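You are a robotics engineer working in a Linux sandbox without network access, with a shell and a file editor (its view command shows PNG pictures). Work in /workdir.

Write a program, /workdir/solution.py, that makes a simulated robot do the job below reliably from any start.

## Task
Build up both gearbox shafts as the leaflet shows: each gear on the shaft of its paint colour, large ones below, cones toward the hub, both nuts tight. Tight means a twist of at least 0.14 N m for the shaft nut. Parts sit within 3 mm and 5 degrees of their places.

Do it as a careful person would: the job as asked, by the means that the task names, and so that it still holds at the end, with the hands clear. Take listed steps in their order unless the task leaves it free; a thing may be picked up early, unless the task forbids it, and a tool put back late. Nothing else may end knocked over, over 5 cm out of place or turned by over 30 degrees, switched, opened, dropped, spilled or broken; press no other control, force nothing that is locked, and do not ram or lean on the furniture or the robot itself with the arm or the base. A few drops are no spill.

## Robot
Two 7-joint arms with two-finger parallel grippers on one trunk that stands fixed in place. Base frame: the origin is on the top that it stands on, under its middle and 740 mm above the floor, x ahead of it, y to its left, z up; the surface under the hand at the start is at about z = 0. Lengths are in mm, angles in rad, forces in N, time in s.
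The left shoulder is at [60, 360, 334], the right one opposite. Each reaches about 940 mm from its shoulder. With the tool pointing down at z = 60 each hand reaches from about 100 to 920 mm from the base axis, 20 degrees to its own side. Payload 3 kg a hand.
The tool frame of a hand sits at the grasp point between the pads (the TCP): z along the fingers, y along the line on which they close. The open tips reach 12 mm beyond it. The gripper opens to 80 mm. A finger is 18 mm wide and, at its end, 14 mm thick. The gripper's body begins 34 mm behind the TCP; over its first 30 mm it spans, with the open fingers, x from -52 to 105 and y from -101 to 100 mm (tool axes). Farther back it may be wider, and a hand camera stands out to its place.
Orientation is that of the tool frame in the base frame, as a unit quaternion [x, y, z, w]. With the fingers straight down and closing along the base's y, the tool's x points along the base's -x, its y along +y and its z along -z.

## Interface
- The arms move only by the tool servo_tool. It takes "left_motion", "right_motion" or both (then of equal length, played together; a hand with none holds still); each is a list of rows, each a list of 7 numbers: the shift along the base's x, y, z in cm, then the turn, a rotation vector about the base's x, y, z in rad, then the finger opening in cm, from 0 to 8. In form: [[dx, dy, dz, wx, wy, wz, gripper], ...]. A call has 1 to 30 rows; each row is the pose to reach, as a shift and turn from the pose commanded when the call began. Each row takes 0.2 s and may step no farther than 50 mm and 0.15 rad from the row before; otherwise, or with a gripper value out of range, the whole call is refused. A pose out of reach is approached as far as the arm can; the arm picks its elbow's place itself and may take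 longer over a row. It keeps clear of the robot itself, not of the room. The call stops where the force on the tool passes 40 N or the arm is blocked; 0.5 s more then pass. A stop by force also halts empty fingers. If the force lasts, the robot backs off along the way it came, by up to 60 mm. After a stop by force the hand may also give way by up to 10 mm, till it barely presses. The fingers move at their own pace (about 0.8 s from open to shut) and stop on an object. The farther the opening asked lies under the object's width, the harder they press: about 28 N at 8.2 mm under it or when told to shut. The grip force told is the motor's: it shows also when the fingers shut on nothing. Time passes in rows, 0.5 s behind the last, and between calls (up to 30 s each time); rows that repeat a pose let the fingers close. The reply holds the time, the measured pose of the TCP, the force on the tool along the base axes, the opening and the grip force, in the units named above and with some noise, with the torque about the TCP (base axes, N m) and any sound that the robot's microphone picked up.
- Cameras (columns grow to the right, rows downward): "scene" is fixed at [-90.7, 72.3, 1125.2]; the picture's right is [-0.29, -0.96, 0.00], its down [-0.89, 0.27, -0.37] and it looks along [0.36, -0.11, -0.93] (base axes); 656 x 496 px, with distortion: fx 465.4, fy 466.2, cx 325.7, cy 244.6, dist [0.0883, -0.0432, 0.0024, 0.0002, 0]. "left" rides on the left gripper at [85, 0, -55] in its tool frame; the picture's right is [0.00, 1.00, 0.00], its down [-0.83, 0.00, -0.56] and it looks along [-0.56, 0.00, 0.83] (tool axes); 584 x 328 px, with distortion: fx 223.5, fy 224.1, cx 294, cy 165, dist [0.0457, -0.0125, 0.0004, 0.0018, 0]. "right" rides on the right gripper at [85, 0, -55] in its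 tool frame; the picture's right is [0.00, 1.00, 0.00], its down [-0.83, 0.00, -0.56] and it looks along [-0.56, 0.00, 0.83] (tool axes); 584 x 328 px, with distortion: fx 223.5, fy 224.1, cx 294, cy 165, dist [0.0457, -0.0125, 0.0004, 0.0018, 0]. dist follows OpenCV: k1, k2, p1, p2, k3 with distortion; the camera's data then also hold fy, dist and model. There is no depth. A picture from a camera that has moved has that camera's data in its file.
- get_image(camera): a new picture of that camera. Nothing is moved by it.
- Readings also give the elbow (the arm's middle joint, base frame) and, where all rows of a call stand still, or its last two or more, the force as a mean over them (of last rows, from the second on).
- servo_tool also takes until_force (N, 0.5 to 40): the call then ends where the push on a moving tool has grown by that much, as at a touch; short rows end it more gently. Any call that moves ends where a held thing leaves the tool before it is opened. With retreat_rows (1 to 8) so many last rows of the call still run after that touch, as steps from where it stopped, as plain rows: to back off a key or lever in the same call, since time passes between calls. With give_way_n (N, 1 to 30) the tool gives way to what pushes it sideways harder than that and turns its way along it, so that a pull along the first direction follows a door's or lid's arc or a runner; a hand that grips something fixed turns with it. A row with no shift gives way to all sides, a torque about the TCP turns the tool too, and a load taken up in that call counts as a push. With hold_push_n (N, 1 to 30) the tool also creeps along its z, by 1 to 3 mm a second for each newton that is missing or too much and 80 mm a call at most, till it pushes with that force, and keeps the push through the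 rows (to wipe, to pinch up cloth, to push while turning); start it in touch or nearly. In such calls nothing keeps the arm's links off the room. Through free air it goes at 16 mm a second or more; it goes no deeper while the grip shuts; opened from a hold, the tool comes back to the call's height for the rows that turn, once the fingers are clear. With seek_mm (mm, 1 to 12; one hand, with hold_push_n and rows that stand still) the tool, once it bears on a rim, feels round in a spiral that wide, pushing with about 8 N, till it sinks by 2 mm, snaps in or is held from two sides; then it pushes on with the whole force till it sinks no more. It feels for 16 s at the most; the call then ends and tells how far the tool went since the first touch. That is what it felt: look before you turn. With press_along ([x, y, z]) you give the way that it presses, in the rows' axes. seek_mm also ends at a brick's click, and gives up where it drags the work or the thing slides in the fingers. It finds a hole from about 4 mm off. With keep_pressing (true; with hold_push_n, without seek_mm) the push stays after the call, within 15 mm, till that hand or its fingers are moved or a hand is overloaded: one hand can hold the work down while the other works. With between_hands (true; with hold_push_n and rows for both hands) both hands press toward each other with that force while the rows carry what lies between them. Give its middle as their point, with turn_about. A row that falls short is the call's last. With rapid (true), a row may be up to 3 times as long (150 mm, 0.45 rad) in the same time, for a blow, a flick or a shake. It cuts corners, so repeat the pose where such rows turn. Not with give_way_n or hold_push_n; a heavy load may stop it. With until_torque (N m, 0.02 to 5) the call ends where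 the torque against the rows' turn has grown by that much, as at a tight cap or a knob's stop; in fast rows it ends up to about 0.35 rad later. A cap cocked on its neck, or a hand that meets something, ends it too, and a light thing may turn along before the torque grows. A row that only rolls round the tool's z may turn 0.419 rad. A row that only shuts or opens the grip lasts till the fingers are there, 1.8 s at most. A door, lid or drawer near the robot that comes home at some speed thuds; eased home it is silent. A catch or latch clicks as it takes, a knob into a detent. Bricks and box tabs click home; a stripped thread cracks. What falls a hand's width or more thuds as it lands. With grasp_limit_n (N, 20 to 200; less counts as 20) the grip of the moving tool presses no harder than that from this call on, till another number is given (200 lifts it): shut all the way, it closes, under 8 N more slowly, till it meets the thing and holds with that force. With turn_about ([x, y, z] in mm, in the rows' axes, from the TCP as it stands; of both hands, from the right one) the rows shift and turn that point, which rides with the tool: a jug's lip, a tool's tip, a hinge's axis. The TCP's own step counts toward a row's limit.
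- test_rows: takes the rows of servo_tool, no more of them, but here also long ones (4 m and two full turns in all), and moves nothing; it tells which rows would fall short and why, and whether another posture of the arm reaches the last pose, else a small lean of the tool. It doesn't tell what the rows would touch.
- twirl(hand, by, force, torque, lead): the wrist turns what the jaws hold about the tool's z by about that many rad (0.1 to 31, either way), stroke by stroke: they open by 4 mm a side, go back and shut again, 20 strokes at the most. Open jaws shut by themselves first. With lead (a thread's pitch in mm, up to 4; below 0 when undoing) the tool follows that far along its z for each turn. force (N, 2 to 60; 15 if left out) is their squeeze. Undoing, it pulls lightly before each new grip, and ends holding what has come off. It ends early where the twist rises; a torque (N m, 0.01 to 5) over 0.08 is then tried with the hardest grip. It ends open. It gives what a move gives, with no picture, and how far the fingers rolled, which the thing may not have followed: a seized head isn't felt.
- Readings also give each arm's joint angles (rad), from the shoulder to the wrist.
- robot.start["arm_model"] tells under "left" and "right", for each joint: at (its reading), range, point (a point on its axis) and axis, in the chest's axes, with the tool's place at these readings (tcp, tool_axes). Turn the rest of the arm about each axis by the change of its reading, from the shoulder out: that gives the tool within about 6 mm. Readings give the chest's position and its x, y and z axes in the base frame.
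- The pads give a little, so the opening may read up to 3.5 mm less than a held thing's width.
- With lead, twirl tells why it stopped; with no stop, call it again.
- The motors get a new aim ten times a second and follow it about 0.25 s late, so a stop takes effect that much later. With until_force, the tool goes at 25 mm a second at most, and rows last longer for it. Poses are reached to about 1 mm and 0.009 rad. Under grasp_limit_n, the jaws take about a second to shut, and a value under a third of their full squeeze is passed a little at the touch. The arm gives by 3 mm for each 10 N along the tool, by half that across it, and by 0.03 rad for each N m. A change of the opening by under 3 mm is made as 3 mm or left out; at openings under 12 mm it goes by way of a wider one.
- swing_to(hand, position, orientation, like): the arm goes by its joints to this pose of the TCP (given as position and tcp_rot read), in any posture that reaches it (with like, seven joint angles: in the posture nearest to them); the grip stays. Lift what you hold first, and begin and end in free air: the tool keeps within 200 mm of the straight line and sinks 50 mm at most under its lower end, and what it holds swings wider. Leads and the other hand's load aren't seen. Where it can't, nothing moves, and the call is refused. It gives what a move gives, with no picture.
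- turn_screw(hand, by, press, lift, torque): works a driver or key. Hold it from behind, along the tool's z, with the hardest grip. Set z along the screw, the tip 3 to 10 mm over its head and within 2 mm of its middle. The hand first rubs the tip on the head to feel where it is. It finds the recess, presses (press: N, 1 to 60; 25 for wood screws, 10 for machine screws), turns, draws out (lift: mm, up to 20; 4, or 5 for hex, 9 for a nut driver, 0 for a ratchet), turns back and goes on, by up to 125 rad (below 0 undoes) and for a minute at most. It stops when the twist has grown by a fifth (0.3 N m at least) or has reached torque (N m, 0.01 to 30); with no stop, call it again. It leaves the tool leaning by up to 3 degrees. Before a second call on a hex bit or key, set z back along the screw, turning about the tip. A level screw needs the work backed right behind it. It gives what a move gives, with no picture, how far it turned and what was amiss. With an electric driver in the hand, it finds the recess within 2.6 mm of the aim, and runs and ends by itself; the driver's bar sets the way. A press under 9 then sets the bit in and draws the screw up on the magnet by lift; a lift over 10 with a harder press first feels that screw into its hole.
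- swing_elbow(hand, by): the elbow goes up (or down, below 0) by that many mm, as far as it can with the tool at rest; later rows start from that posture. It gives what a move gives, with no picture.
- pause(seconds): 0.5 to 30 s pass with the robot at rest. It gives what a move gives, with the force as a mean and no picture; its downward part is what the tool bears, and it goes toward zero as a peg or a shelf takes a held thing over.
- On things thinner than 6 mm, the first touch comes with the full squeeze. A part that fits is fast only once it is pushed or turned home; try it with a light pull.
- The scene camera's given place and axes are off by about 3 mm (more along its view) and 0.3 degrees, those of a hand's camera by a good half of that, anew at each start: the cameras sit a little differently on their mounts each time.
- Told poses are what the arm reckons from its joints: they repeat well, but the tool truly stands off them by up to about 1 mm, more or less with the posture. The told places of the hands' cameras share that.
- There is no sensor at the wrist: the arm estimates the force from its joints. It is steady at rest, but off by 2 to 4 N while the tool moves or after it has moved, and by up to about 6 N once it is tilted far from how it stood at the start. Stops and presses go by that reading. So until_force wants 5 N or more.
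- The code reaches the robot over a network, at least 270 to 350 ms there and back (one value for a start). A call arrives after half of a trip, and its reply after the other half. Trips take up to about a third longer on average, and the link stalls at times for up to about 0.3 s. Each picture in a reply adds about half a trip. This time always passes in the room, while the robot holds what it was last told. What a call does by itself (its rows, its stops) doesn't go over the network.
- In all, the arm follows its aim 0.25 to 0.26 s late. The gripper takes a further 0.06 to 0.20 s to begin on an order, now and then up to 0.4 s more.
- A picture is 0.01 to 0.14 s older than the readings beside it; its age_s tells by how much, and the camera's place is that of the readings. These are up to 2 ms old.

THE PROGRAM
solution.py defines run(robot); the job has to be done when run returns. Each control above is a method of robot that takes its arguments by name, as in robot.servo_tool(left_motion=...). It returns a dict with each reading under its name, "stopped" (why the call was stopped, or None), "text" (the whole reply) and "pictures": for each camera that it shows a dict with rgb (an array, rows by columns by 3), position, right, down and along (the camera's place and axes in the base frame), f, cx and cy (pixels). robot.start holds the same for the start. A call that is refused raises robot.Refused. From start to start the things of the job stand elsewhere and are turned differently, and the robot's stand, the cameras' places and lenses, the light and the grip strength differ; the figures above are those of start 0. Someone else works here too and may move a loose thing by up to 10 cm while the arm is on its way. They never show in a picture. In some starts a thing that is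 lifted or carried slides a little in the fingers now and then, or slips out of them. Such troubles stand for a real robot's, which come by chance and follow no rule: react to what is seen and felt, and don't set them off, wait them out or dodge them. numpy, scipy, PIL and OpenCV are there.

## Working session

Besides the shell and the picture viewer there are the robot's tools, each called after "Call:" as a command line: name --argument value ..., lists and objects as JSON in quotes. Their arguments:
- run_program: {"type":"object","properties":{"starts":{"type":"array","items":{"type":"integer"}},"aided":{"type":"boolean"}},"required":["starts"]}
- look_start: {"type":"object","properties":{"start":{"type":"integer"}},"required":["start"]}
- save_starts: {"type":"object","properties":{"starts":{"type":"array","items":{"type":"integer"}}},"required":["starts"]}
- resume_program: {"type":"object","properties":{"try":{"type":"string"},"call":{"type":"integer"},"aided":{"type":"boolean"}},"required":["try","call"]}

Start 0 reads:
t: 0.0
left_position: [567.1, 148.8, 364.3]
left_tcp_rot: [0.0, 1.0, 0.0, 0.0]
left_ft_force: [0.0, 0.0, 0.0]
left_wrist_torque: [0.0, 0.0, 0.0]
left_grip_width: 80.0
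left_finger_force: 0.0
left_joint angles: [0.3, -0.017, 0.094, 2.005, 0.002, 1.154, 0.394]
left_elbow: [131.0, 329.9, 651.1]
right_position: [620.7, -294.9, 300.9]
right_tcp_rot: [0.0, 1.0, 0.0, 0.0]
right_ft_force: [0.0, 0.0, 0.0]
right_wrist_torque: [0.0, 0.0, 0.0]
right_grip_width: 80.0
right_finger_force: 0.2
right_joint angles: [0.073, 0.08, 0.044, 2.051, -0.003, 1.011, 0.119]
right_elbow: [166.9, -349.0, 641.9]
chest position: [-0.1, -0.1, 333.8]
chest axes: [[1.0, 0.0, 0.0], [0.0, 1.0, 0.0], [0.0, 0.0, 1.0]]
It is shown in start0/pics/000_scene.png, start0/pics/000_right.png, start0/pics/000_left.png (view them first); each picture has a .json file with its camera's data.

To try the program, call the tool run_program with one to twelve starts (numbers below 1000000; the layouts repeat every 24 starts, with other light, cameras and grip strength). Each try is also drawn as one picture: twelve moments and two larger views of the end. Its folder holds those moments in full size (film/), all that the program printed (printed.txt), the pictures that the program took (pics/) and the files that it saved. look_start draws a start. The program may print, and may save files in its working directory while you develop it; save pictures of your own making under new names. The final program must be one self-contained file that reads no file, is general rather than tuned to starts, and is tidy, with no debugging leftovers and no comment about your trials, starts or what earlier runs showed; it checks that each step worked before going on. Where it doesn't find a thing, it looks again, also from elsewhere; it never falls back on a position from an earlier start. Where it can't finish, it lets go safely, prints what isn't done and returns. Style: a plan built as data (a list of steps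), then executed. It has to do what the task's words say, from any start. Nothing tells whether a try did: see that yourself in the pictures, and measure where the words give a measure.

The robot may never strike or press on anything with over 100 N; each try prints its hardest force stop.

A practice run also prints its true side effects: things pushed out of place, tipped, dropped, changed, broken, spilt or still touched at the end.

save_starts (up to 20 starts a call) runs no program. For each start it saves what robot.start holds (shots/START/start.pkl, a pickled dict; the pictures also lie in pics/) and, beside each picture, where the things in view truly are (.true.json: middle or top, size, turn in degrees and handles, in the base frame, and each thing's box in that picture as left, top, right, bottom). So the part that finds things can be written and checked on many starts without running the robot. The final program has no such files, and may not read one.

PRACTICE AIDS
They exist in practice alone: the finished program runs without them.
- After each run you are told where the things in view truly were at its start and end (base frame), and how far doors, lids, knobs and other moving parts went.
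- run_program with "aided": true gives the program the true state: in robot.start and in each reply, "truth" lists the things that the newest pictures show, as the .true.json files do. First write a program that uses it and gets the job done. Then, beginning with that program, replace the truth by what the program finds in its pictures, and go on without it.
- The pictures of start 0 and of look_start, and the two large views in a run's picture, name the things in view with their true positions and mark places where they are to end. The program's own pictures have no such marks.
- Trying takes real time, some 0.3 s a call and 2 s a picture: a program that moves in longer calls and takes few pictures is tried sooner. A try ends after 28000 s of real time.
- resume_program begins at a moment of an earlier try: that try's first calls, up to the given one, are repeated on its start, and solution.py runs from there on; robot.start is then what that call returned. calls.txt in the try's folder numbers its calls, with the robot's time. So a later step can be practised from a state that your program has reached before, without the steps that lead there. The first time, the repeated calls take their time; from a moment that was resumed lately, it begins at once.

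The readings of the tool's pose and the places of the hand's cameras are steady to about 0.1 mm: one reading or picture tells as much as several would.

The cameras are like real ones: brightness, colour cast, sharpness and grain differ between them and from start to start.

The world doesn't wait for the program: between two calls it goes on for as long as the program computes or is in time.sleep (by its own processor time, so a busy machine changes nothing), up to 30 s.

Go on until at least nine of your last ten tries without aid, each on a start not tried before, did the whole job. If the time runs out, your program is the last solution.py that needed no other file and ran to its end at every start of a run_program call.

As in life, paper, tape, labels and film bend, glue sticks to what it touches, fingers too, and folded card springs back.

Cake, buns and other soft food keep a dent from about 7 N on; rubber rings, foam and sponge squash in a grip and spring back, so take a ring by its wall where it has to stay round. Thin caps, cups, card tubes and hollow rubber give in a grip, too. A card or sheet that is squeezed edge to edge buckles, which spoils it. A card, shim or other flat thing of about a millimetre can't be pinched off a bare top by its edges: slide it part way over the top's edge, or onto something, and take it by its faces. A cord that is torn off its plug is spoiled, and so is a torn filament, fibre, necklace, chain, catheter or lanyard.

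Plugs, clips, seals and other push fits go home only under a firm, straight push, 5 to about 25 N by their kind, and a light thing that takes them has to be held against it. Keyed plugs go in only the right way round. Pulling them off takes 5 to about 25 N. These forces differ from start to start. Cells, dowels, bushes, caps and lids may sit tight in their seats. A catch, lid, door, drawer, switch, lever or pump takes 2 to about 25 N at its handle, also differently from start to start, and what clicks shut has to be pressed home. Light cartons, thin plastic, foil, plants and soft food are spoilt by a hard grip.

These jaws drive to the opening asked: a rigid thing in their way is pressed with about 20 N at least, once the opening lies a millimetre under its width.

```bash
cd /workdir; ls -laR . | head -50; for f in start0/pics/*.json; do echo $f; cat $f; echo; done; nproc; free -g
```

```text
.:
total 16
drwxr-xr-x  4 agent agent 4096 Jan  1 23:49 .
drwxr-xr-x 22 root  root  4096 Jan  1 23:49 ..
drwxr-xr-x  2 agent agent 4096 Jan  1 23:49 pics
drwxr-xr-x  3 agent agent 4096 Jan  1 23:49 start0

./pics:
total 8
drwxr-xr-x 2 agent agent 4096 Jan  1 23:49 .
drwxr-xr-x 4 agent agent 4096 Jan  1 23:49 ..

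./start0:
total 12
drwxr-xr-x 3 agent agent 4096 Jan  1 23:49 .
drwxr-xr-x 4 agent agent 4096 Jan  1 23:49 ..
drwxr-xr-x 2 agent agent 4096 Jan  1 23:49 pics

./start0/pics:
total 1060
drwxr-xr-x 2 agent agent   4096 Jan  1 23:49 .
drwxr-xr-x 3 agent agent   4096 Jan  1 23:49 ..
-rw-r--r-- 1 agent agent    272 Jan  1  1970 000_left.json
-rw-r--r-- 1 agent agent 285150 Jan  1  1970 000_left.png
-rw-r--r-- 1 agent agent    273 Jan  1  1970 000_right.json
-rw-r--r-- 1 agent agent 247182 Jan  1  1970 000_right.png
-rw-r--r-- 1 agent agent    274 Jan  1  1970 000_scene.json
-rw-r--r-- 1 agent agent 525740 Jan  1  1970 000_scene.png
start0/pics/000_left.json
{"position": [481.0, 148.9, 418.0], "right": [-0.0003, 1.0, -0.0007], "down": [0.8261, 0.0006, 0.5635], "along": [0.5635, -0.0004, -0.8261], "f": 223.5, "cx": 294.0, "cy": 165.0, "fy": 224.1, "dist": [0.0457, -0.0125, 0.0004, 0.0018, 0], "model": "radial", "age_s": 0.102}
start0/pics/000_right.json
{"position": [535.5, -294.1, 356.3], "right": [-0.0001, 1.0, -0.0004], "down": [0.8264, 0.0003, 0.5632], "along": [0.5632, -0.0003, -0.8264], "f": 223.5, "cx": 294.0, "cy": 165.0, "fy": 224.1, "dist": [0.0457, -0.0125, 0.0004, 0.0018, 0], "model": "radial", "age_s": 0.106}
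start0/pics/000_scene.json
{"position": [-90.7, 72.3, 1125.2], "right": [-0.2927, -0.9562, 0.0], "down": [-0.8877, 0.2717, -0.3716], "along": [0.3553, -0.1088, -0.9284], "f": 465.4, "cx": 325.7, "cy": 244.6, "fy": 466.2, "dist": [0.0883, -0.0432, 0.0024, 0.0002, 0], "model": "radial", "age_s": 0.116}
2
               total        used        free      shared  buff/cache   available
Mem:               3           0           3           0           0           3
Swap:              0           0           0
```

View /workdir/start0/pics/000_scene.png

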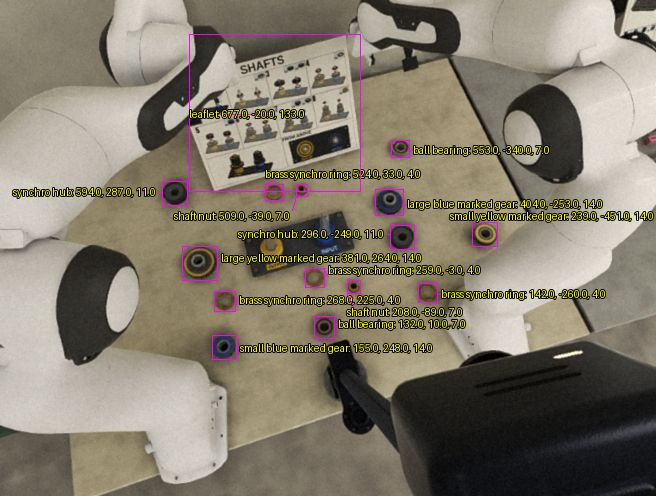

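View /workdir/start0/pics/000_right.png

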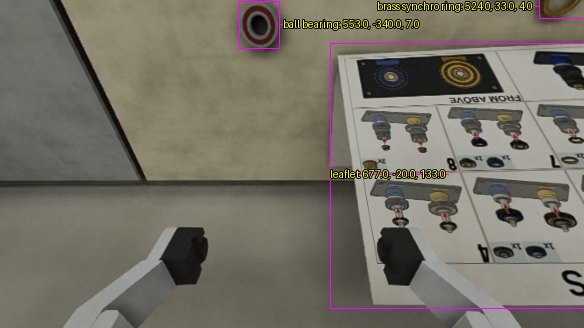

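View /workdir/start0/pics/000_left.png

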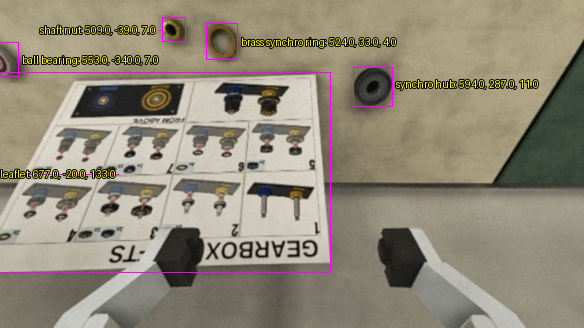

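Call:
save_starts --starts '[0,1,2,3,4,5,6,7,8,9,10,11,12,13,14,15,16,17,18,19]'

```text
shots/0: start.pkl, pics/000_scene.true.json, pics/000_right.true.json, pics/000_left.true.json
shots/1: start.pkl, pics/000_scene.true.json, pics/000_right.true.json, pics/000_left.true.json
shots/2: start.pkl, pics/000_scene.true.json, pics/000_right.true.json, pics/000_left.true.json
shots/3: start.pkl, pics/000_scene.true.json, pics/000_right.true.json, pics/000_left.true.json
shots/4: start.pkl, pics/000_scene.true.json, pics/000_right.true.json, pics/000_left.true.json
shots/5: start.pkl, pics/000_scene.true.json, pics/000_right.true.json, pics/000_left.true.json
shots/6: start.pkl, pics/000_scene.true.json, pics/000_right.true.json, pics/000_left.true.json
shots/7: start.pkl, pics/000_scene.true.json, pics/000_right.true.json, pics/000_left.true.json
shots/8: start.pkl, pics/000_scene.true.json, pics/000_right.true.json, pics/000_left.true.json
shots/9: start.pkl, pics/000_scene.true.json, pics/000_right.true.json, pics/000_left.true.json
shots/10: start.pkl, pics/000_scene.true.json, pics/000_right.true.json, pics/000_left.true.json
shots/11: start.pkl, pics/000_scene.true.json, pics/000_right.true.json, pics/000_left.true.json
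shots/12: start.pkl, pics/000_scene.true.json, pics/000_right.true.json, pics/000_left.true.json
shots/13: start.pkl, pics/000_scene.true.json, pics/000_right.true.json, pics/000_left.true.json
shots/14: start.pkl, pics/000_scene.true.json, pics/000_right.true.json, pics/000_left.true.json
shots/15: start.pkl, pics/000_scene.true.json, pics/000_right.true.json, pics/000_left.true.json
shots/16: start.pkl, pics/000_scene.true.json, pics/000_right.true.json, pics/000_left.true.json
shots/17: start.pkl, pics/000_scene.true.json, pics/000_right.true.json, pics/000_left.true.json
shots/18: start.pkl, pics/000_scene.true.json, pics/000_right.true.json, pics/000_left.true.json
shots/19: start.pkl, pics/000_scene.true.json, pics/000_right.true.json, pics/000_left.true.json
```

Call:
look_start --start 1

```text
t: 0.0
left_position: [492.6, 403.3, 309.7]
left_tcp_rot: [-0.001, 1.0, 0.0, -0.001]
left_ft_force: [0.0, 0.0, 0.0]
left_wrist_torque: [0.0, 0.0, 0.0]
left_grip_width: 80.0
left_finger_force: 0.0
left_joint angles: [-0.113, -0.312, 0.012, 2.468, 0.005, 0.988, -0.103]
left_elbow: [42.0, 357.0, 660.0]
right_position: [600.7, -114.6, 337.2]
right_tcp_rot: [0.0, 1.0, 0.0, 0.0]
right_ft_force: [0.0, 0.0, 0.0]
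right_wrist_torque: [0.0, 0.0, 0.0]
right_grip_width: 80.0
right_finger_force: 0.1
right_joint angles: [0.349, 0.134, 0.08, 1.885, -0.012, 1.124, 0.435]
right_elbow: [173.9, -311.0, 636.0]
chest position: [0.1, -0.1, 334.0]
chest axes: [[1.0, 0.0, 0.0], [0.0, 1.0, 0.0], [0.0, 0.0, 1.0]]
pictures: runs/002_start1/pics/000_scene.png, runs/002_start1/pics/000_right.png, runs/002_start1/pics/000_left.png
```

```bash
cd /workdir; ls shots/0 shots/0/pics; cat shots/0/pics/000_scene.true.json; echo; python3 -c "
import pickle,numpy as np
d=pickle.load(open('shots/0/start.pkl','rb'))
for k,v in d.items():
    if k=='pictures':
        for c,p in v.items(): print(c,{a:(b if a!='rgb' else b.shape) for a,b in p.items()})
    else: print(k,v)
"; python3 -c "import cv2,scipy,numpy,sys;print(cv2.__version__,scipy.__version__,numpy.__version__,sys.version)"; pip list 2>/dev/null
```

```text
shots/0:
pics
start.pkl

shots/0/pics:
000_left.json
000_left.png
000_left.true.json
000_right.json
000_right.png
000_right.true.json
000_scene.json
000_scene.png
000_scene.true.json
{"time_s": 0.0, "things": [{"name": "ball bearing", "centre": [132.0, 10.0, 7.0], "size": [50.0, 50.0, 14.0], "yaw": 157.0, "tilt": 0, "foot_top_z": [0.0, 14.0], "box": [314, 316, 334, 338]}, {"name": "large yellow marked gear", "centre": [381.0, 264.0, 14.0], "size": [84.0, 84.0, 27.0], "yaw": 29.0, "tilt": 0, "foot_top_z": [0.0, 27.0], "box": [182, 246, 217, 280]}, {"name": "brass synchro ring", "centre": [268.0, 225.0, 4.0], "size": [48.0, 48.0, 8.0], "yaw": 156.0, "tilt": 0, "foot_top_z": [0.0, 8.0], "box": [214, 291, 235, 311]}, {"name": "synchro hub", "centre": [594.0, 287.0, 11.0], "size": [60.0, 60.0, 22.0], "yaw": -64.0, "tilt": 0, "foot_top_z": [0.0, 22.0], "box": [162, 181, 187, 205]}, {"name": "brass synchro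 ring", "centre": [524.0, 33.0, 4.0], "size": [48.0, 48.0, 8.0], "yaw": 161.0, "tilt": 0, "foot_top_z": [0.0, 8.0], "box": [265, 184, 283, 200]}, {"name": "small yellow marked gear", "centre": [239.0, -451.0, 14.0], "size": [60.0, 60.0, 27.0], "yaw": -46.0, "tilt": 0, "foot_top_z": [0.0, 27.0], "box": [472, 222, 497, 246]}, {"name": "ball bearing", "centre": [553.0, -340.0, 7.0], "size": [50.0, 50.0, 14.0], "yaw": -122.0, "tilt": 0, "foot_top_z": [0.0, 14.0], "box": [391, 140, 409, 157]}, {"name": "large blue marked gear", "centre": [404.0, -253.0, 14.0], "size": [72.0, 72.0, 27.0], "yaw": 43.0, "tilt": 0, "foot_top_z": [0.0, 27.0], "box": [375, 189, 403, 215]}, {"name": "brass synchro ring", "centre": [259.0, -3.0, 4.0], "size": [48.0, 48.0, 8.0], "yaw": -120.0, "tilt": 0, "foot_top_z": [0.0, 8.0], "box": [305, 268, 324, 287]}, {"name": "synchro hub", "centre": [296.0, -249.0, 11.0], "size": [60.0, 60.0, 22.0], "yaw": 114.0, "tilt": 0, "foot_top_z": [0.0, 22.0], "box": [390, 225, 414, 249]}, {"name": "brass synchro ring", "centre": [142.0, -260.0, 4.0], "size": [48.0, 48.0, 8.0], "yaw": -113.0, "tilt": 0, "foot_top_z": [0.0, 8.0], "box": [418, 283, 437, 302]}, {"name": "small blue marked gear", "centre": [155.0, 248.0, 14.0], "size": [54.0, 54.0, 27.0], "yaw": -137.0, "tilt": 0, "foot_top_z": [0.0, 27.0], "box": [212, 335, 236, 359]}, {"name": "shaft nut", "centre": [509.0, -39.0, 7.0], "size": [31.0, 31.0, 13.0], "yaw": -142.0, "tilt": 0, "foot_top_z": [0.0, 13.0], "box": [296, 184, 307, 196]}, {"name": "shaft nut", "centre": [208.0, -89.0, 7.0], "size": [31.0, 31.0, 13.0], "yaw": -22.0, "tilt": 0, "foot_top_z": [0.0, 13.0], "box": [347, 280, 360, 293]}, {"name": "leaflet", "centre": [677.0, -20.0, 133.0], "size": [420.0, 193.0, 265.0], "yaw": -88.0, "tilt": 0, "foot_top_z":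 [0.0, 265.0], "box": [189, 34, 360, 191]}]}
stopped None
text t: 0.0
left_position: [567.1, 148.8, 364.3]
left_tcp_rot: [0.0, 1.0, 0.0, 0.0]
left_ft_force: [0.0, 0.0, 0.0]
left_wrist_torque: [0.0, 0.0, 0.0]
left_grip_width: 80.0
left_finger_force: 0.0
left_joint angles: [0.3, -0.017, 0.094, 2.005, 0.002, 1.154, 0.394]
left_elbow: [131.0, 329.9, 651.1]
right_position: [620.7, -294.9, 300.9]
right_tcp_rot: [0.0, 1.0, 0.0, 0.0]
right_ft_force: [0.0, 0.0, 0.0]
right_wrist_torque: [0.0, 0.0, 0.0]
right_grip_width: 80.0
right_finger_force: 0.2
right_joint angles: [0.073, 0.08, 0.044, 2.051, -0.003, 1.011, 0.119]
right_elbow: [166.9, -349.0, 641.9]
chest position: [-0.1, -0.1, 333.8]
chest axes: [[1.0, 0.0, 0.0], [0.0, 1.0, 0.0], [0.0, 0.0, 1.0]]
t 0.0
left_position [567.1, 148.8, 364.3]
left_tcp_rot [0.0, 1.0, 0.0, 0.0]
left_ft_force [0.0, 0.0, 0.0]
left_wrist_torque [0.0, 0.0, 0.0]
left_grip_width 80.0
left_finger_force 0.0
left_joint angles [0.3, -0.017, 0.094, 2.005, 0.002, 1.154, 0.394]
left_elbow [131.0, 329.9, 651.1]
right_position [620.7, -294.9, 300.9]
right_tcp_rot [0.0, 1.0, 0.0, 0.0]
right_ft_force [0.0, 0.0, 0.0]
right_wrist_torque [0.0, 0.0, 0.0]
right_grip_width 80.0
right_finger_force 0.2
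right_joint angles [0.073, 0.08, 0.044, 2.051, -0.003, 1.011, 0.119]
right_elbow [166.9, -349.0, 641.9]
chest position [-0.1, -0.1, 333.8]
chest axes [[1.0, 0.0, 0.0], [0.0, 1.0, 0.0], [0.0, 0.0, 1.0]]
scene {'position': array([ -90.7,   72.3, 1125.2]), 'right': array([-0.2927, -0.9562,  0.    ]), 'down': array([-0.8877,  0.2717, -0.3716]), 'along': array([ 0.3553, -0.1088, -0.9284]), 'f': 465.4, 'cx': 325.7, 'cy': 244.6, 'fy': 466.2, 'dist': array([ 0.0883, -0.0432,  0.0024,  0.0002,  0.    ]), 'model': 'radial', 'age_s': 0.116, 'rgb': (496, 656, 3)}
right {'position': array([ 535.5, -294.1,  356.3]), 'right': array([-1.e-04,  1.e+00, -4.e-04]), 'down': array([8.264e-01, 3.000e-04, 5.632e-01]), 'along': array([ 5.632e-01, -3.000e-04, -8.264e-01]), 'f': 223.5, 'cx': 294.0, 'cy': 165.0, 'fy': 224.1, 'dist': array([ 0.0457, -0.0125,  0.0004,  0.0018,  0.    ]), 'model': 'radial', 'age_s': 0.106, 'rgb': (328, 584, 3)}
left {'position': array([481. , 148.9, 418. ]), 'right': array([-3.e-04,  1.e+00, -7.e-04]), 'down': array([8.261e-01, 6.000e-04, 5.635e-01]), 'along': array([ 5.635e-01, -4.000e-04, -8.261e-01]), 'f': 223.5, 'cx': 294.0, 'cy': 165.0, 'fy': 224.1, 'dist': array([ 0.0457, -0.0125,  0.0004,  0.0018,  0.    ]), 'model': 'radial', 'age_s': 0.102, 'rgb': (328, 584, 3)}
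arm_model {'left': {'at': [0.3002, -0.01833, 0.09372, 2.00626, 0.00209, 1.15366, 0.39357], 'range': [[-2.86234, 2.86234], [-1.72788, 1.72788], [-2.86234, 2.86234], [0.10472, 3.03687], [-2.86234, 2.86234], [-0.57596, 3.12414], [-3.64774, 2.07694]], 'point': [[60.0, 360.0, 0.0], [60.0, 360.0, 0.0], [54.5, 361.7, 316.0], [130.6, 330.0, 317.5], [485.7, 182.6, 237.3], [485.7, 182.6, 237.3], [567.0, 148.8, 130.3]], 'axis': [[0.0, 0.0, -1.0], [0.2958, 0.9553, 0.0], [0.0175, -0.0054, -0.9998], [0.3839, 0.9234, 0.0017], [-0.8445, 0.3503, 0.4052], [0.3831, 0.9237, -0.0002], [0.0, 0.0002, 1.0]], 'slides': [False, False, False, False, False, False, False], 'tcp': [567.0, 148.8, 30.3], 'tool_axes': [[-1.0, -0.0005, 0.0], [-0.0005, 1.0, -0.0002], [0.0, -0.0002, -1.0]]}, 'right': {'at': [0.0733, 0.08063, 0.04328, 2.05111, -0.00401, 1.01037, 0.11833], 'range': [[-2.86234, 2.86234], [-1.72788, 1.72788], [-2.86234, 2.86234], [0.10472, 3.03687], [-2.86234, 2.86234], [-0.57596, 3.12414], [-3.64774, 2.07694]], 'point': [[60.0, -360.0, 0.0], [60.0, -360.0, 0.0], [85.4, -358.1, 315.0], [167.1, -348.6, 308.4], [533.6, -305.2, 173.9], [533.6, -305.2, 173.9], [620.9, -294.8, 66.9]], 'axis': [[0.0, 0.0, 1.0], [-0.0732, 0.9973, 0.0], [0.0804, 0.0059, 0.9967], [-0.1163, 0.9932, 0.0035], [0.8408, 0.1003, -0.532], [-0.1184, 0.993, 0.0001], [-0.0005, 0.0001, -1.0]], 'slides': [False, False, False, False, False, False, False], 'tcp': [620.8, -294.8, -33.1], 'tool_axes': [[-1.0, -0.0003, 0.0005], [-0.0003, 1.0, 0.0001], [-0.0005, 0.0001, -1.0]]}}
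4.12.0 1.16.1 2.3.5 3.13.15 (main, Aug  5 2026, 12:25:43) [GCC 15.3.0]
```

View /workdir/runs/002_start1/pics/000_scene.png

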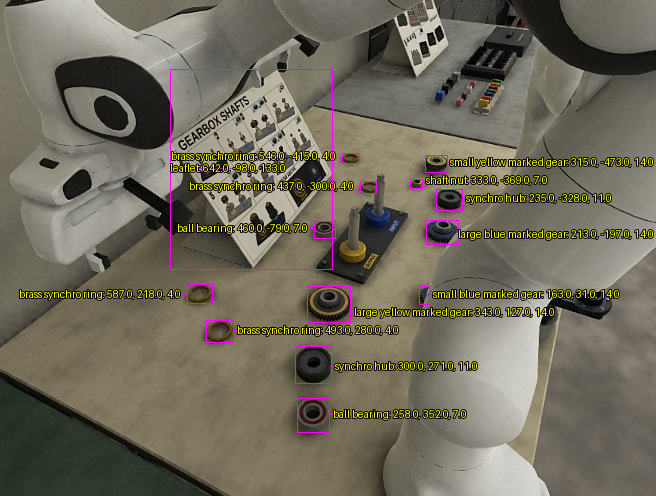

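Call:
save_starts --starts '[20,21,22,23,24,25,26,27,28,29,30,31,32,33,34,35,36,37,38,39]'

```text
shots/20: start.pkl, pics/000_scene.true.json, pics/000_right.true.json, pics/000_left.true.json
shots/21: start.pkl, pics/000_scene.true.json, pics/000_right.true.json, pics/000_left.true.json
shots/22: start.pkl, pics/000_scene.true.json, pics/000_right.true.json, pics/000_left.true.json
shots/23: start.pkl, pics/000_scene.true.json, pics/000_right.true.json, pics/000_left.true.json
shots/24: start.pkl, pics/000_scene.true.json, pics/000_right.true.json, pics/000_left.true.json
shots/25: start.pkl, pics/000_scene.true.json, pics/000_right.true.json, pics/000_left.true.json
shots/26: start.pkl, pics/000_scene.true.json, pics/000_right.true.json, pics/000_left.true.json
shots/27: start.pkl, pics/000_scene.true.json, pics/000_right.true.json, pics/000_left.true.json
shots/28: start.pkl, pics/000_scene.true.json, pics/000_right.true.json, pics/000_left.true.json
shots/29: start.pkl, pics/000_scene.true.json, pics/000_right.true.json, pics/000_left.true.json
shots/30: start.pkl, pics/000_scene.true.json, pics/000_right.true.json, pics/000_left.true.json
shots/31: start.pkl, pics/000_scene.true.json, pics/000_right.true.json, pics/000_left.true.json
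shots/32: start.pkl, pics/000_scene.true.json, pics/000_right.true.json, pics/000_left.true.json
shots/33: start.pkl, pics/000_scene.true.json, pics/000_right.true.json, pics/000_left.true.json
shots/34: start.pkl, pics/000_scene.true.json, pics/000_right.true.json, pics/000_left.true.json
shots/35: start.pkl, pics/000_scene.true.json, pics/000_right.true.json, pics/000_left.true.json
shots/36: start.pkl, pics/000_scene.true.json, pics/000_right.true.json, pics/000_left.true.json
shots/37: start.pkl, pics/000_scene.true.json, pics/000_right.true.json, pics/000_left.true.json
shots/38: start.pkl, pics/000_scene.true.json, pics/000_right.true.json, pics/000_left.true.json
shots/39: start.pkl, pics/000_scene.true.json, pics/000_right.true.json, pics/000_left.true.json
```

```bash
cd /workdir; mkdir -p dev; cat > dev/mont.py <<'E'
import pickle,numpy as np,cv2,sys
def mont(ims,cols):
    while len(ims)%cols: ims.append(np.zeros_like(ims[0]))
    return np.vstack([np.hstack(ims[i:i+cols]) for i in range(0,len(ims),cols)])
if __name__=='__main__':
  for k in range(2):
    ims=[]
    for s in range(k*12,k*12+12):
        d=pickle.load(open(f'shots/{s}/start.pkl','rb'))
        im=cv2.resize(d['pictures']['scene']['rgb'][:,:,::-1],(492,372),interpolation=cv2.INTER_AREA)
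        cv2.putText(im,str(s),(5,25),0,0.8,(0,0,255),2)
        ims.append(im)
    cv2.imwrite(f'dev/m{k}.png',mont(ims,4))
E
python3 dev/mont.py; python3 -c "
import pickle,numpy as np,json
for s in range(40):
    d=pickle.load(open(f'shots/{s}/start.pkl','rb'))
    p=d['pictures']['scene']
    t=json.load(open(f'shots/{s}/pics/000_scene.true.json'))['things']
    print(s,p['position'],p['along'],p['f'],p['rgb'].shape,d['pictures']['left']['f'],d['pictures']['left']['rgb'].shape,d['left_position'],d['right_position'],d['chest position'],len(t),[ (x['centre'],x['yaw']) for x in t if x['name']=='leaflet'])
"
```

```text
0 [ -90.7   72.3 1125.2] [ 0.3553 -0.1088 -0.9284] 465.4 (496, 656, 3) 223.5 (328, 584, 3) [567.1, 148.8, 364.3] [620.7, -294.9, 300.9] [-0.1, -0.1, 333.8] 15 [([677.0, -20.0, 133.0], -88.0)]
1 [ 45.5 730.6 704.1] [ 0.3546 -0.6885 -0.6326] 488.7 (496, 656, 3) 223.5 (328, 584, 3) [492.6, 403.3, 309.7] [600.7, -114.6, 337.2] [0.1, -0.1, 334.0] 14 [([642.0, -98.0, 133.0], -87.0)]
2 [ 93.8 659.3 823.3] [ 0.3099 -0.6131 -0.7267] 480.4 (496, 656, 3) 223.5 (328, 584, 3) [522.6, 219.6, 405.8] [588.0, -298.1, 318.6] [-0.1, 0.1, 334.1] 13 [([696.0, -101.0, 133.0], -89.0)]
3 [ 68.9 741.5 854.3] [ 0.3047 -0.557  -0.7726] 533.3 (496, 656, 3) 223.5 (328, 584, 3) [579.5, 270.5, 329.2] [600.5, -236.2, 303.4] [-0.1, 0.0, 334.1] 13 [([673.0, -49.0, 133.0], -94.0)]
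4 [  64.5   93.6 1066.7] [ 0.2398 -0.0615 -0.9689] 592.3 (496, 656, 3) 223.5 (328, 584, 3) [517.5, 418.2, 407.4] [608.1, -130.7, 338.8] [-0.1, -0.0, 334.1] 15 [([639.0, 24.0, 133.0], -92.0)]
5 [1.5630e+02 2.0000e-01 1.0974e+03] [ 0.1822 -0.0221 -0.983 ] 657.0 (496, 656, 3) 223.5 (328, 584, 3) [570.4, 153.6, 332.0] [561.4, -217.0, 395.9] [0.2, 0.1, 334.0] 15 [([687.0, -8.0, 133.0], -93.0)]
6 [ -7.  890.4 783.6] [ 0.2946 -0.6683 -0.6831] 499.5 (496, 656, 3) 223.5 (328, 584, 3) [431.4, 547.6, 346.5] [523.9, 7.0, 360.9] [0.0, -0.1, 334.1] 14 [([648.0, 35.0, 133.0], -88.0)]
7 [ 139.3  107.  1185.7] [ 0.2083 -0.0076 -0.978 ] 639.0 (496, 656, 3) 223.5 (328, 584, 3) [554.9, 410.1, 319.9] [604.5, -163.2, 351.5] [0.0, 0.1, 334.0] 15 [([705.0, 160.0, 133.0], -89.0)]
8 [  7.3 814.7 861.9] [ 0.2548 -0.5629 -0.7863] 534.5 (496, 656, 3) 223.5 (328, 584, 3) [447.8, 500.5, 322.1] [622.2, 56.7, 325.1] [0.2, -0.2, 333.7] 13 [([681.0, 112.0, 133.0], -89.0)]
9 [124.9 897.9 715.1] [ 0.2647 -0.7711 -0.579 ] 560.4 (496, 656, 3) 223.5 (328, 584, 3) [609.7, 261.1, 301.6] [544.8, -254.3, 351.0] [-0.2, 0.0, 334.0] 15 [([688.0, -31.0, 133.0], -91.0)]
10 [  95.  -714.8  733.8] [ 0.2925  0.7044 -0.6467] 598.9 (496, 656, 3) 223.5 (328, 584, 3) [391.4, 549.1, 409.0] [479.9, 76.8, 367.9] [-0.0, -0.1, 334.0] 14 [([692.0, 140.0, 133.0], -88.0)]
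11 [  -5.4  -38.2 1157.7] [ 0.2259  0.0662 -0.9719] 565.0 (496, 656, 3) 223.5 (328, 584, 3) [500.7, 219.5, 350.5] [567.4, -235.4, 351.0] [0.1, -0.2, 333.9] 15 [([660.0, -80.0, 133.0], -95.0)]
12 [   3. -817.  795.] [ 0.3092  0.618  -0.7228] 483.4 (496, 656, 3) 223.5 (328, 584, 3) [652.2, 213.3, 357.1] [503.4, -254.8, 370.8] [0.2, 0.2, 334.2] 15 [([693.0, -111.0, 133.0], -93.0)]
13 [-93.5 227.9 982.7] [ 0.3772 -0.3653 -0.8511] 470.5 (496, 656, 3) 223.5 (328, 584, 3) [584.9, -36.5, 386.4] [393.0, -421.7, 391.7] [-0.1, -0.1, 333.9] 15 [([694.0, -81.0, 133.0], -88.0)]
14 [ 21.8 805.8 797.2] [ 0.3119 -0.6414 -0.7009] 424.5 (496, 656, 3) 223.5 (328, 584, 3) [519.9, 233.7, 388.1] [635.3, -196.9, 360.4] [0.1, 0.0, 334.0] 15 [([698.0, 92.0, 133.0], -90.0)]
15 [ -34.1  -63.5 1137.6] [ 0.2625 -0.0065 -0.9649] 572.6 (496, 656, 3) 223.5 (328, 584, 3) [583.3, 34.9, 343.3] [406.2, -368.2, 383.8] [-0.1, -0.0, 334.0] 15 [([668.0, -117.0, 133.0], -93.0)]
16 [  24.3  -59.5 1089.1] [ 0.312   0.0961 -0.9452] 621.8 (496, 656, 3) 223.5 (328, 584, 3) [510.7, 362.5, 363.8] [516.3, -60.2, 326.9] [0.1, -0.1, 334.0] 15 [([694.0, 105.0, 133.0], -88.0)]
17 [ -17.6 -857.4  716.4] [ 0.4445  0.6285 -0.6383] 502.5 (496, 656, 3) 223.5 (328, 584, 3) [567.9, -27.3, 366.3] [486.2, -458.5, 365.8] [-0.2, -0.1, 334.2] 14 [([679.0, -85.0, 133.0], -86.0)]
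18 [163.2 777.5 681.7] [ 0.1739 -0.7734 -0.6096] 514.3 (496, 656, 3) 223.5 (328, 584, 3) [449.2, 285.5, 386.1] [561.8, -151.5, 339.3] [0.0, -0.1, 333.9] 15 [([694.0, -63.0, 133.0], -93.0)]
19 [-384.7 -421.9 1171.5] [ 0.4046  0.5162 -0.7549] 626.3 (496, 656, 3) 223.5 (328, 584, 3) [374.8, 528.2, 409.2] [576.0, 103.1, 329.4] [0.0, 0.1, 333.8] 14 [([585.0, 160.0, 133.0], -92.0)]
20 [  59.8 -724.9  750.8] [ 0.3472  0.6961 -0.6284] 575.8 (496, 656, 3) 223.5 (328, 584, 3) [606.4, 314.4, 310.3] [541.1, -242.9, 367.0] [-0.1, -0.0, 334.2] 15 [([684.0, 194.0, 133.0], -84.0)]
21 [ 145.4 -839.   737.6] [ 0.2421  0.7037 -0.668 ] 516.1 (496, 656, 3) 223.5 (328, 584, 3) [517.5, 192.0, 396.4] [486.4, -283.3, 328.5] [-0.0, 0.1, 334.1] 15 [([683.0, -23.0, 133.0], -87.0)]
22 [-236.2 -718.3  900.7] [ 0.4575  0.4458 -0.7694] 552.3 (496, 656, 3) 223.5 (328, 584, 3) [485.3, -18.0, 407.3] [408.0, -539.7, 365.6] [0.1, -0.1, 334.1] 14 [([584.0, -147.0, 133.0], -93.0)]
23 [-139.2  -36.8 1121.7] [ 0.3929  0.0143 -0.9195] 507.0 (496, 656, 3) 223.5 (328, 584, 3) [536.6, 205.8, 404.7] [594.7, -204.0, 350.7] [0.0, 0.0, 333.9] 15 [([692.0, 24.0, 133.0], -93.0)]
24 [-2.1900e+01  1.1000e+00  1.1576e+03] [ 0.3194 -0.062  -0.9456] 657.0 (496, 656, 3) 223.5 (328, 584, 3) [592.8, 116.1, 369.2] [550.0, -322.9, 354.0] [-0.1, 0.0, 334.1] 15 [([677.0, -20.0, 133.0], -88.0)]
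25 [  59.6 -799.8  770.6] [ 0.2834  0.6973 -0.6584] 462.0 (496, 656, 3) 223.5 (328, 584, 3) [407.9, 328.8, 367.9] [503.5, -116.6, 361.5] [-0.0, -0.1, 334.0] 14 [([642.0, -98.0, 133.0], -87.0)]
26 [  78.3 -771.5  831.7] [ 0.2324  0.5916 -0.772 ] 485.5 (496, 656, 3) 223.5 (328, 584, 3) [506.6, 175.0, 341.6] [508.7, -279.4, 303.8] [0.0, -0.2, 334.0] 15 [([696.0, -101.0, 133.0], -89.0)]
27 [ -504.7 -1614.7  1601.4] [ 0.3524  0.6862 -0.6363] 657.0 (496, 656, 3) 223.5 (328, 584, 3) [580.4, 339.4, 369.9] [544.4, -186.8, 376.1] [-0.0, 0.1, 334.0] 13 [([673.0, -49.0, 133.0], -94.0)]
28 [ 44.5 748.4 723.7] [ 0.4008 -0.6245 -0.6704] 529.6 (496, 656, 3) 223.5 (328, 584, 3) [564.2, 363.7, 371.4] [557.9, -43.6, 337.4] [0.1, 0.0, 333.9] 12 [([639.0, 24.0, 133.0], -92.0)]
29 [ -63.1   51.  1397. ] [ 0.301  -0.0602 -0.9517] 657.0 (496, 656, 3) 223.5 (328, 584, 3) [581.4, 257.8, 390.0] [543.6, -263.7, 364.3] [0.1, 0.2, 334.0] 15 [([687.0, -8.0, 133.0], -93.0)]
30 [  17.7   31.2 1170.1] [ 0.1978  0.0488 -0.979 ] 580.0 (496, 656, 3) 223.5 (328, 584, 3) [385.5, 497.6, 409.1] [574.3, 76.2, 301.5] [0.0, -0.2, 333.9] 15 [([648.0, 35.0, 133.0], -88.0)]
31 [  81.4 -686.2  766.7] [ 0.3074  0.6442 -0.7004] 567.0 (496, 656, 3) 223.5 (328, 584, 3) [488.8, 326.5, 405.8] [564.8, -143.3, 353.4] [0.1, 0.1, 334.0] 15 [([705.0, 160.0, 133.0], -89.0)]
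32 [ 155.4 -706.1  669. ] [ 0.0519  0.7921 -0.6082] 537.8 (496, 656, 3) 223.5 (328, 584, 3) [354.9, 531.4, 344.1] [552.0, 92.9, 299.5] [0.0, -0.1, 333.9] 15 [([681.0, 112.0, 133.0], -89.0)]
33 [ -58.4 -132.4 1165.9] [ 0.3127  0.1074 -0.9438] 396.1 (496, 656, 3) 223.5 (328, 584, 3) [614.7, 312.8, 373.2] [570.7, -286.9, 333.6] [-0.1, 0.0, 334.1] 15 [([688.0, -31.0, 133.0], -91.0)]
34 [ 114.  -655.6  823.7] [ 0.2813  0.6228 -0.7301] 617.9 (496, 656, 3) 223.5 (328, 584, 3) [400.8, 483.6, 312.1] [519.7, 39.7, 307.3] [0.1, -0.1, 334.1] 14 [([692.0, 139.0, 133.0], -88.0)]
35 [159.6 801.9 723.7] [ 0.2486 -0.7286 -0.6382] 482.2 (496, 656, 3) 223.5 (328, 584, 3) [574.9, 338.1, 388.7] [655.5, -198.8, 359.4] [-0.1, -0.0, 334.0] 14 [([660.0, -81.0, 133.0], -95.0)]
36 [  62.5   96.2 1166.4] [ 0.2084 -0.1328 -0.969 ] 655.5 (496, 656, 3) 223.5 (328, 584, 3) [598.6, 220.9, 355.5] [456.2, -236.4, 358.5] [0.1, 0.0, 333.9] 15 [([693.0, -111.0, 133.0], -93.0)]
37 [-135.6  214.5  969.2] [ 0.4187 -0.3485 -0.8386] 481.8 (496, 656, 3) 223.5 (328, 584, 3) [622.8, -8.1, 366.2] [455.8, -493.4, 321.2] [-0.1, 0.1, 333.9] 15 [([694.0, -81.0, 133.0], -88.0)]
38 [-13.6 789.9 815.6] [ 0.3654 -0.6105 -0.7027] 427.3 (496, 656, 3) 223.5 (328, 584, 3) [541.2, 264.4, 381.8] [515.8, -235.9, 379.2] [-0.1, 0.1, 334.0] 15 [([698.0, 92.0, 133.0], -90.0)]
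39 [   7.1 -129.  1148.2] [ 0.1746  0.0447 -0.9836] 581.3 (496, 656, 3) 223.5 (328, 584, 3) [484.7, -26.3, 365.8] [421.8, -368.4, 352.6] [0.0, -0.1, 334.0] 15 [([668.0, -117.0, 133.0], -93.0)]
```

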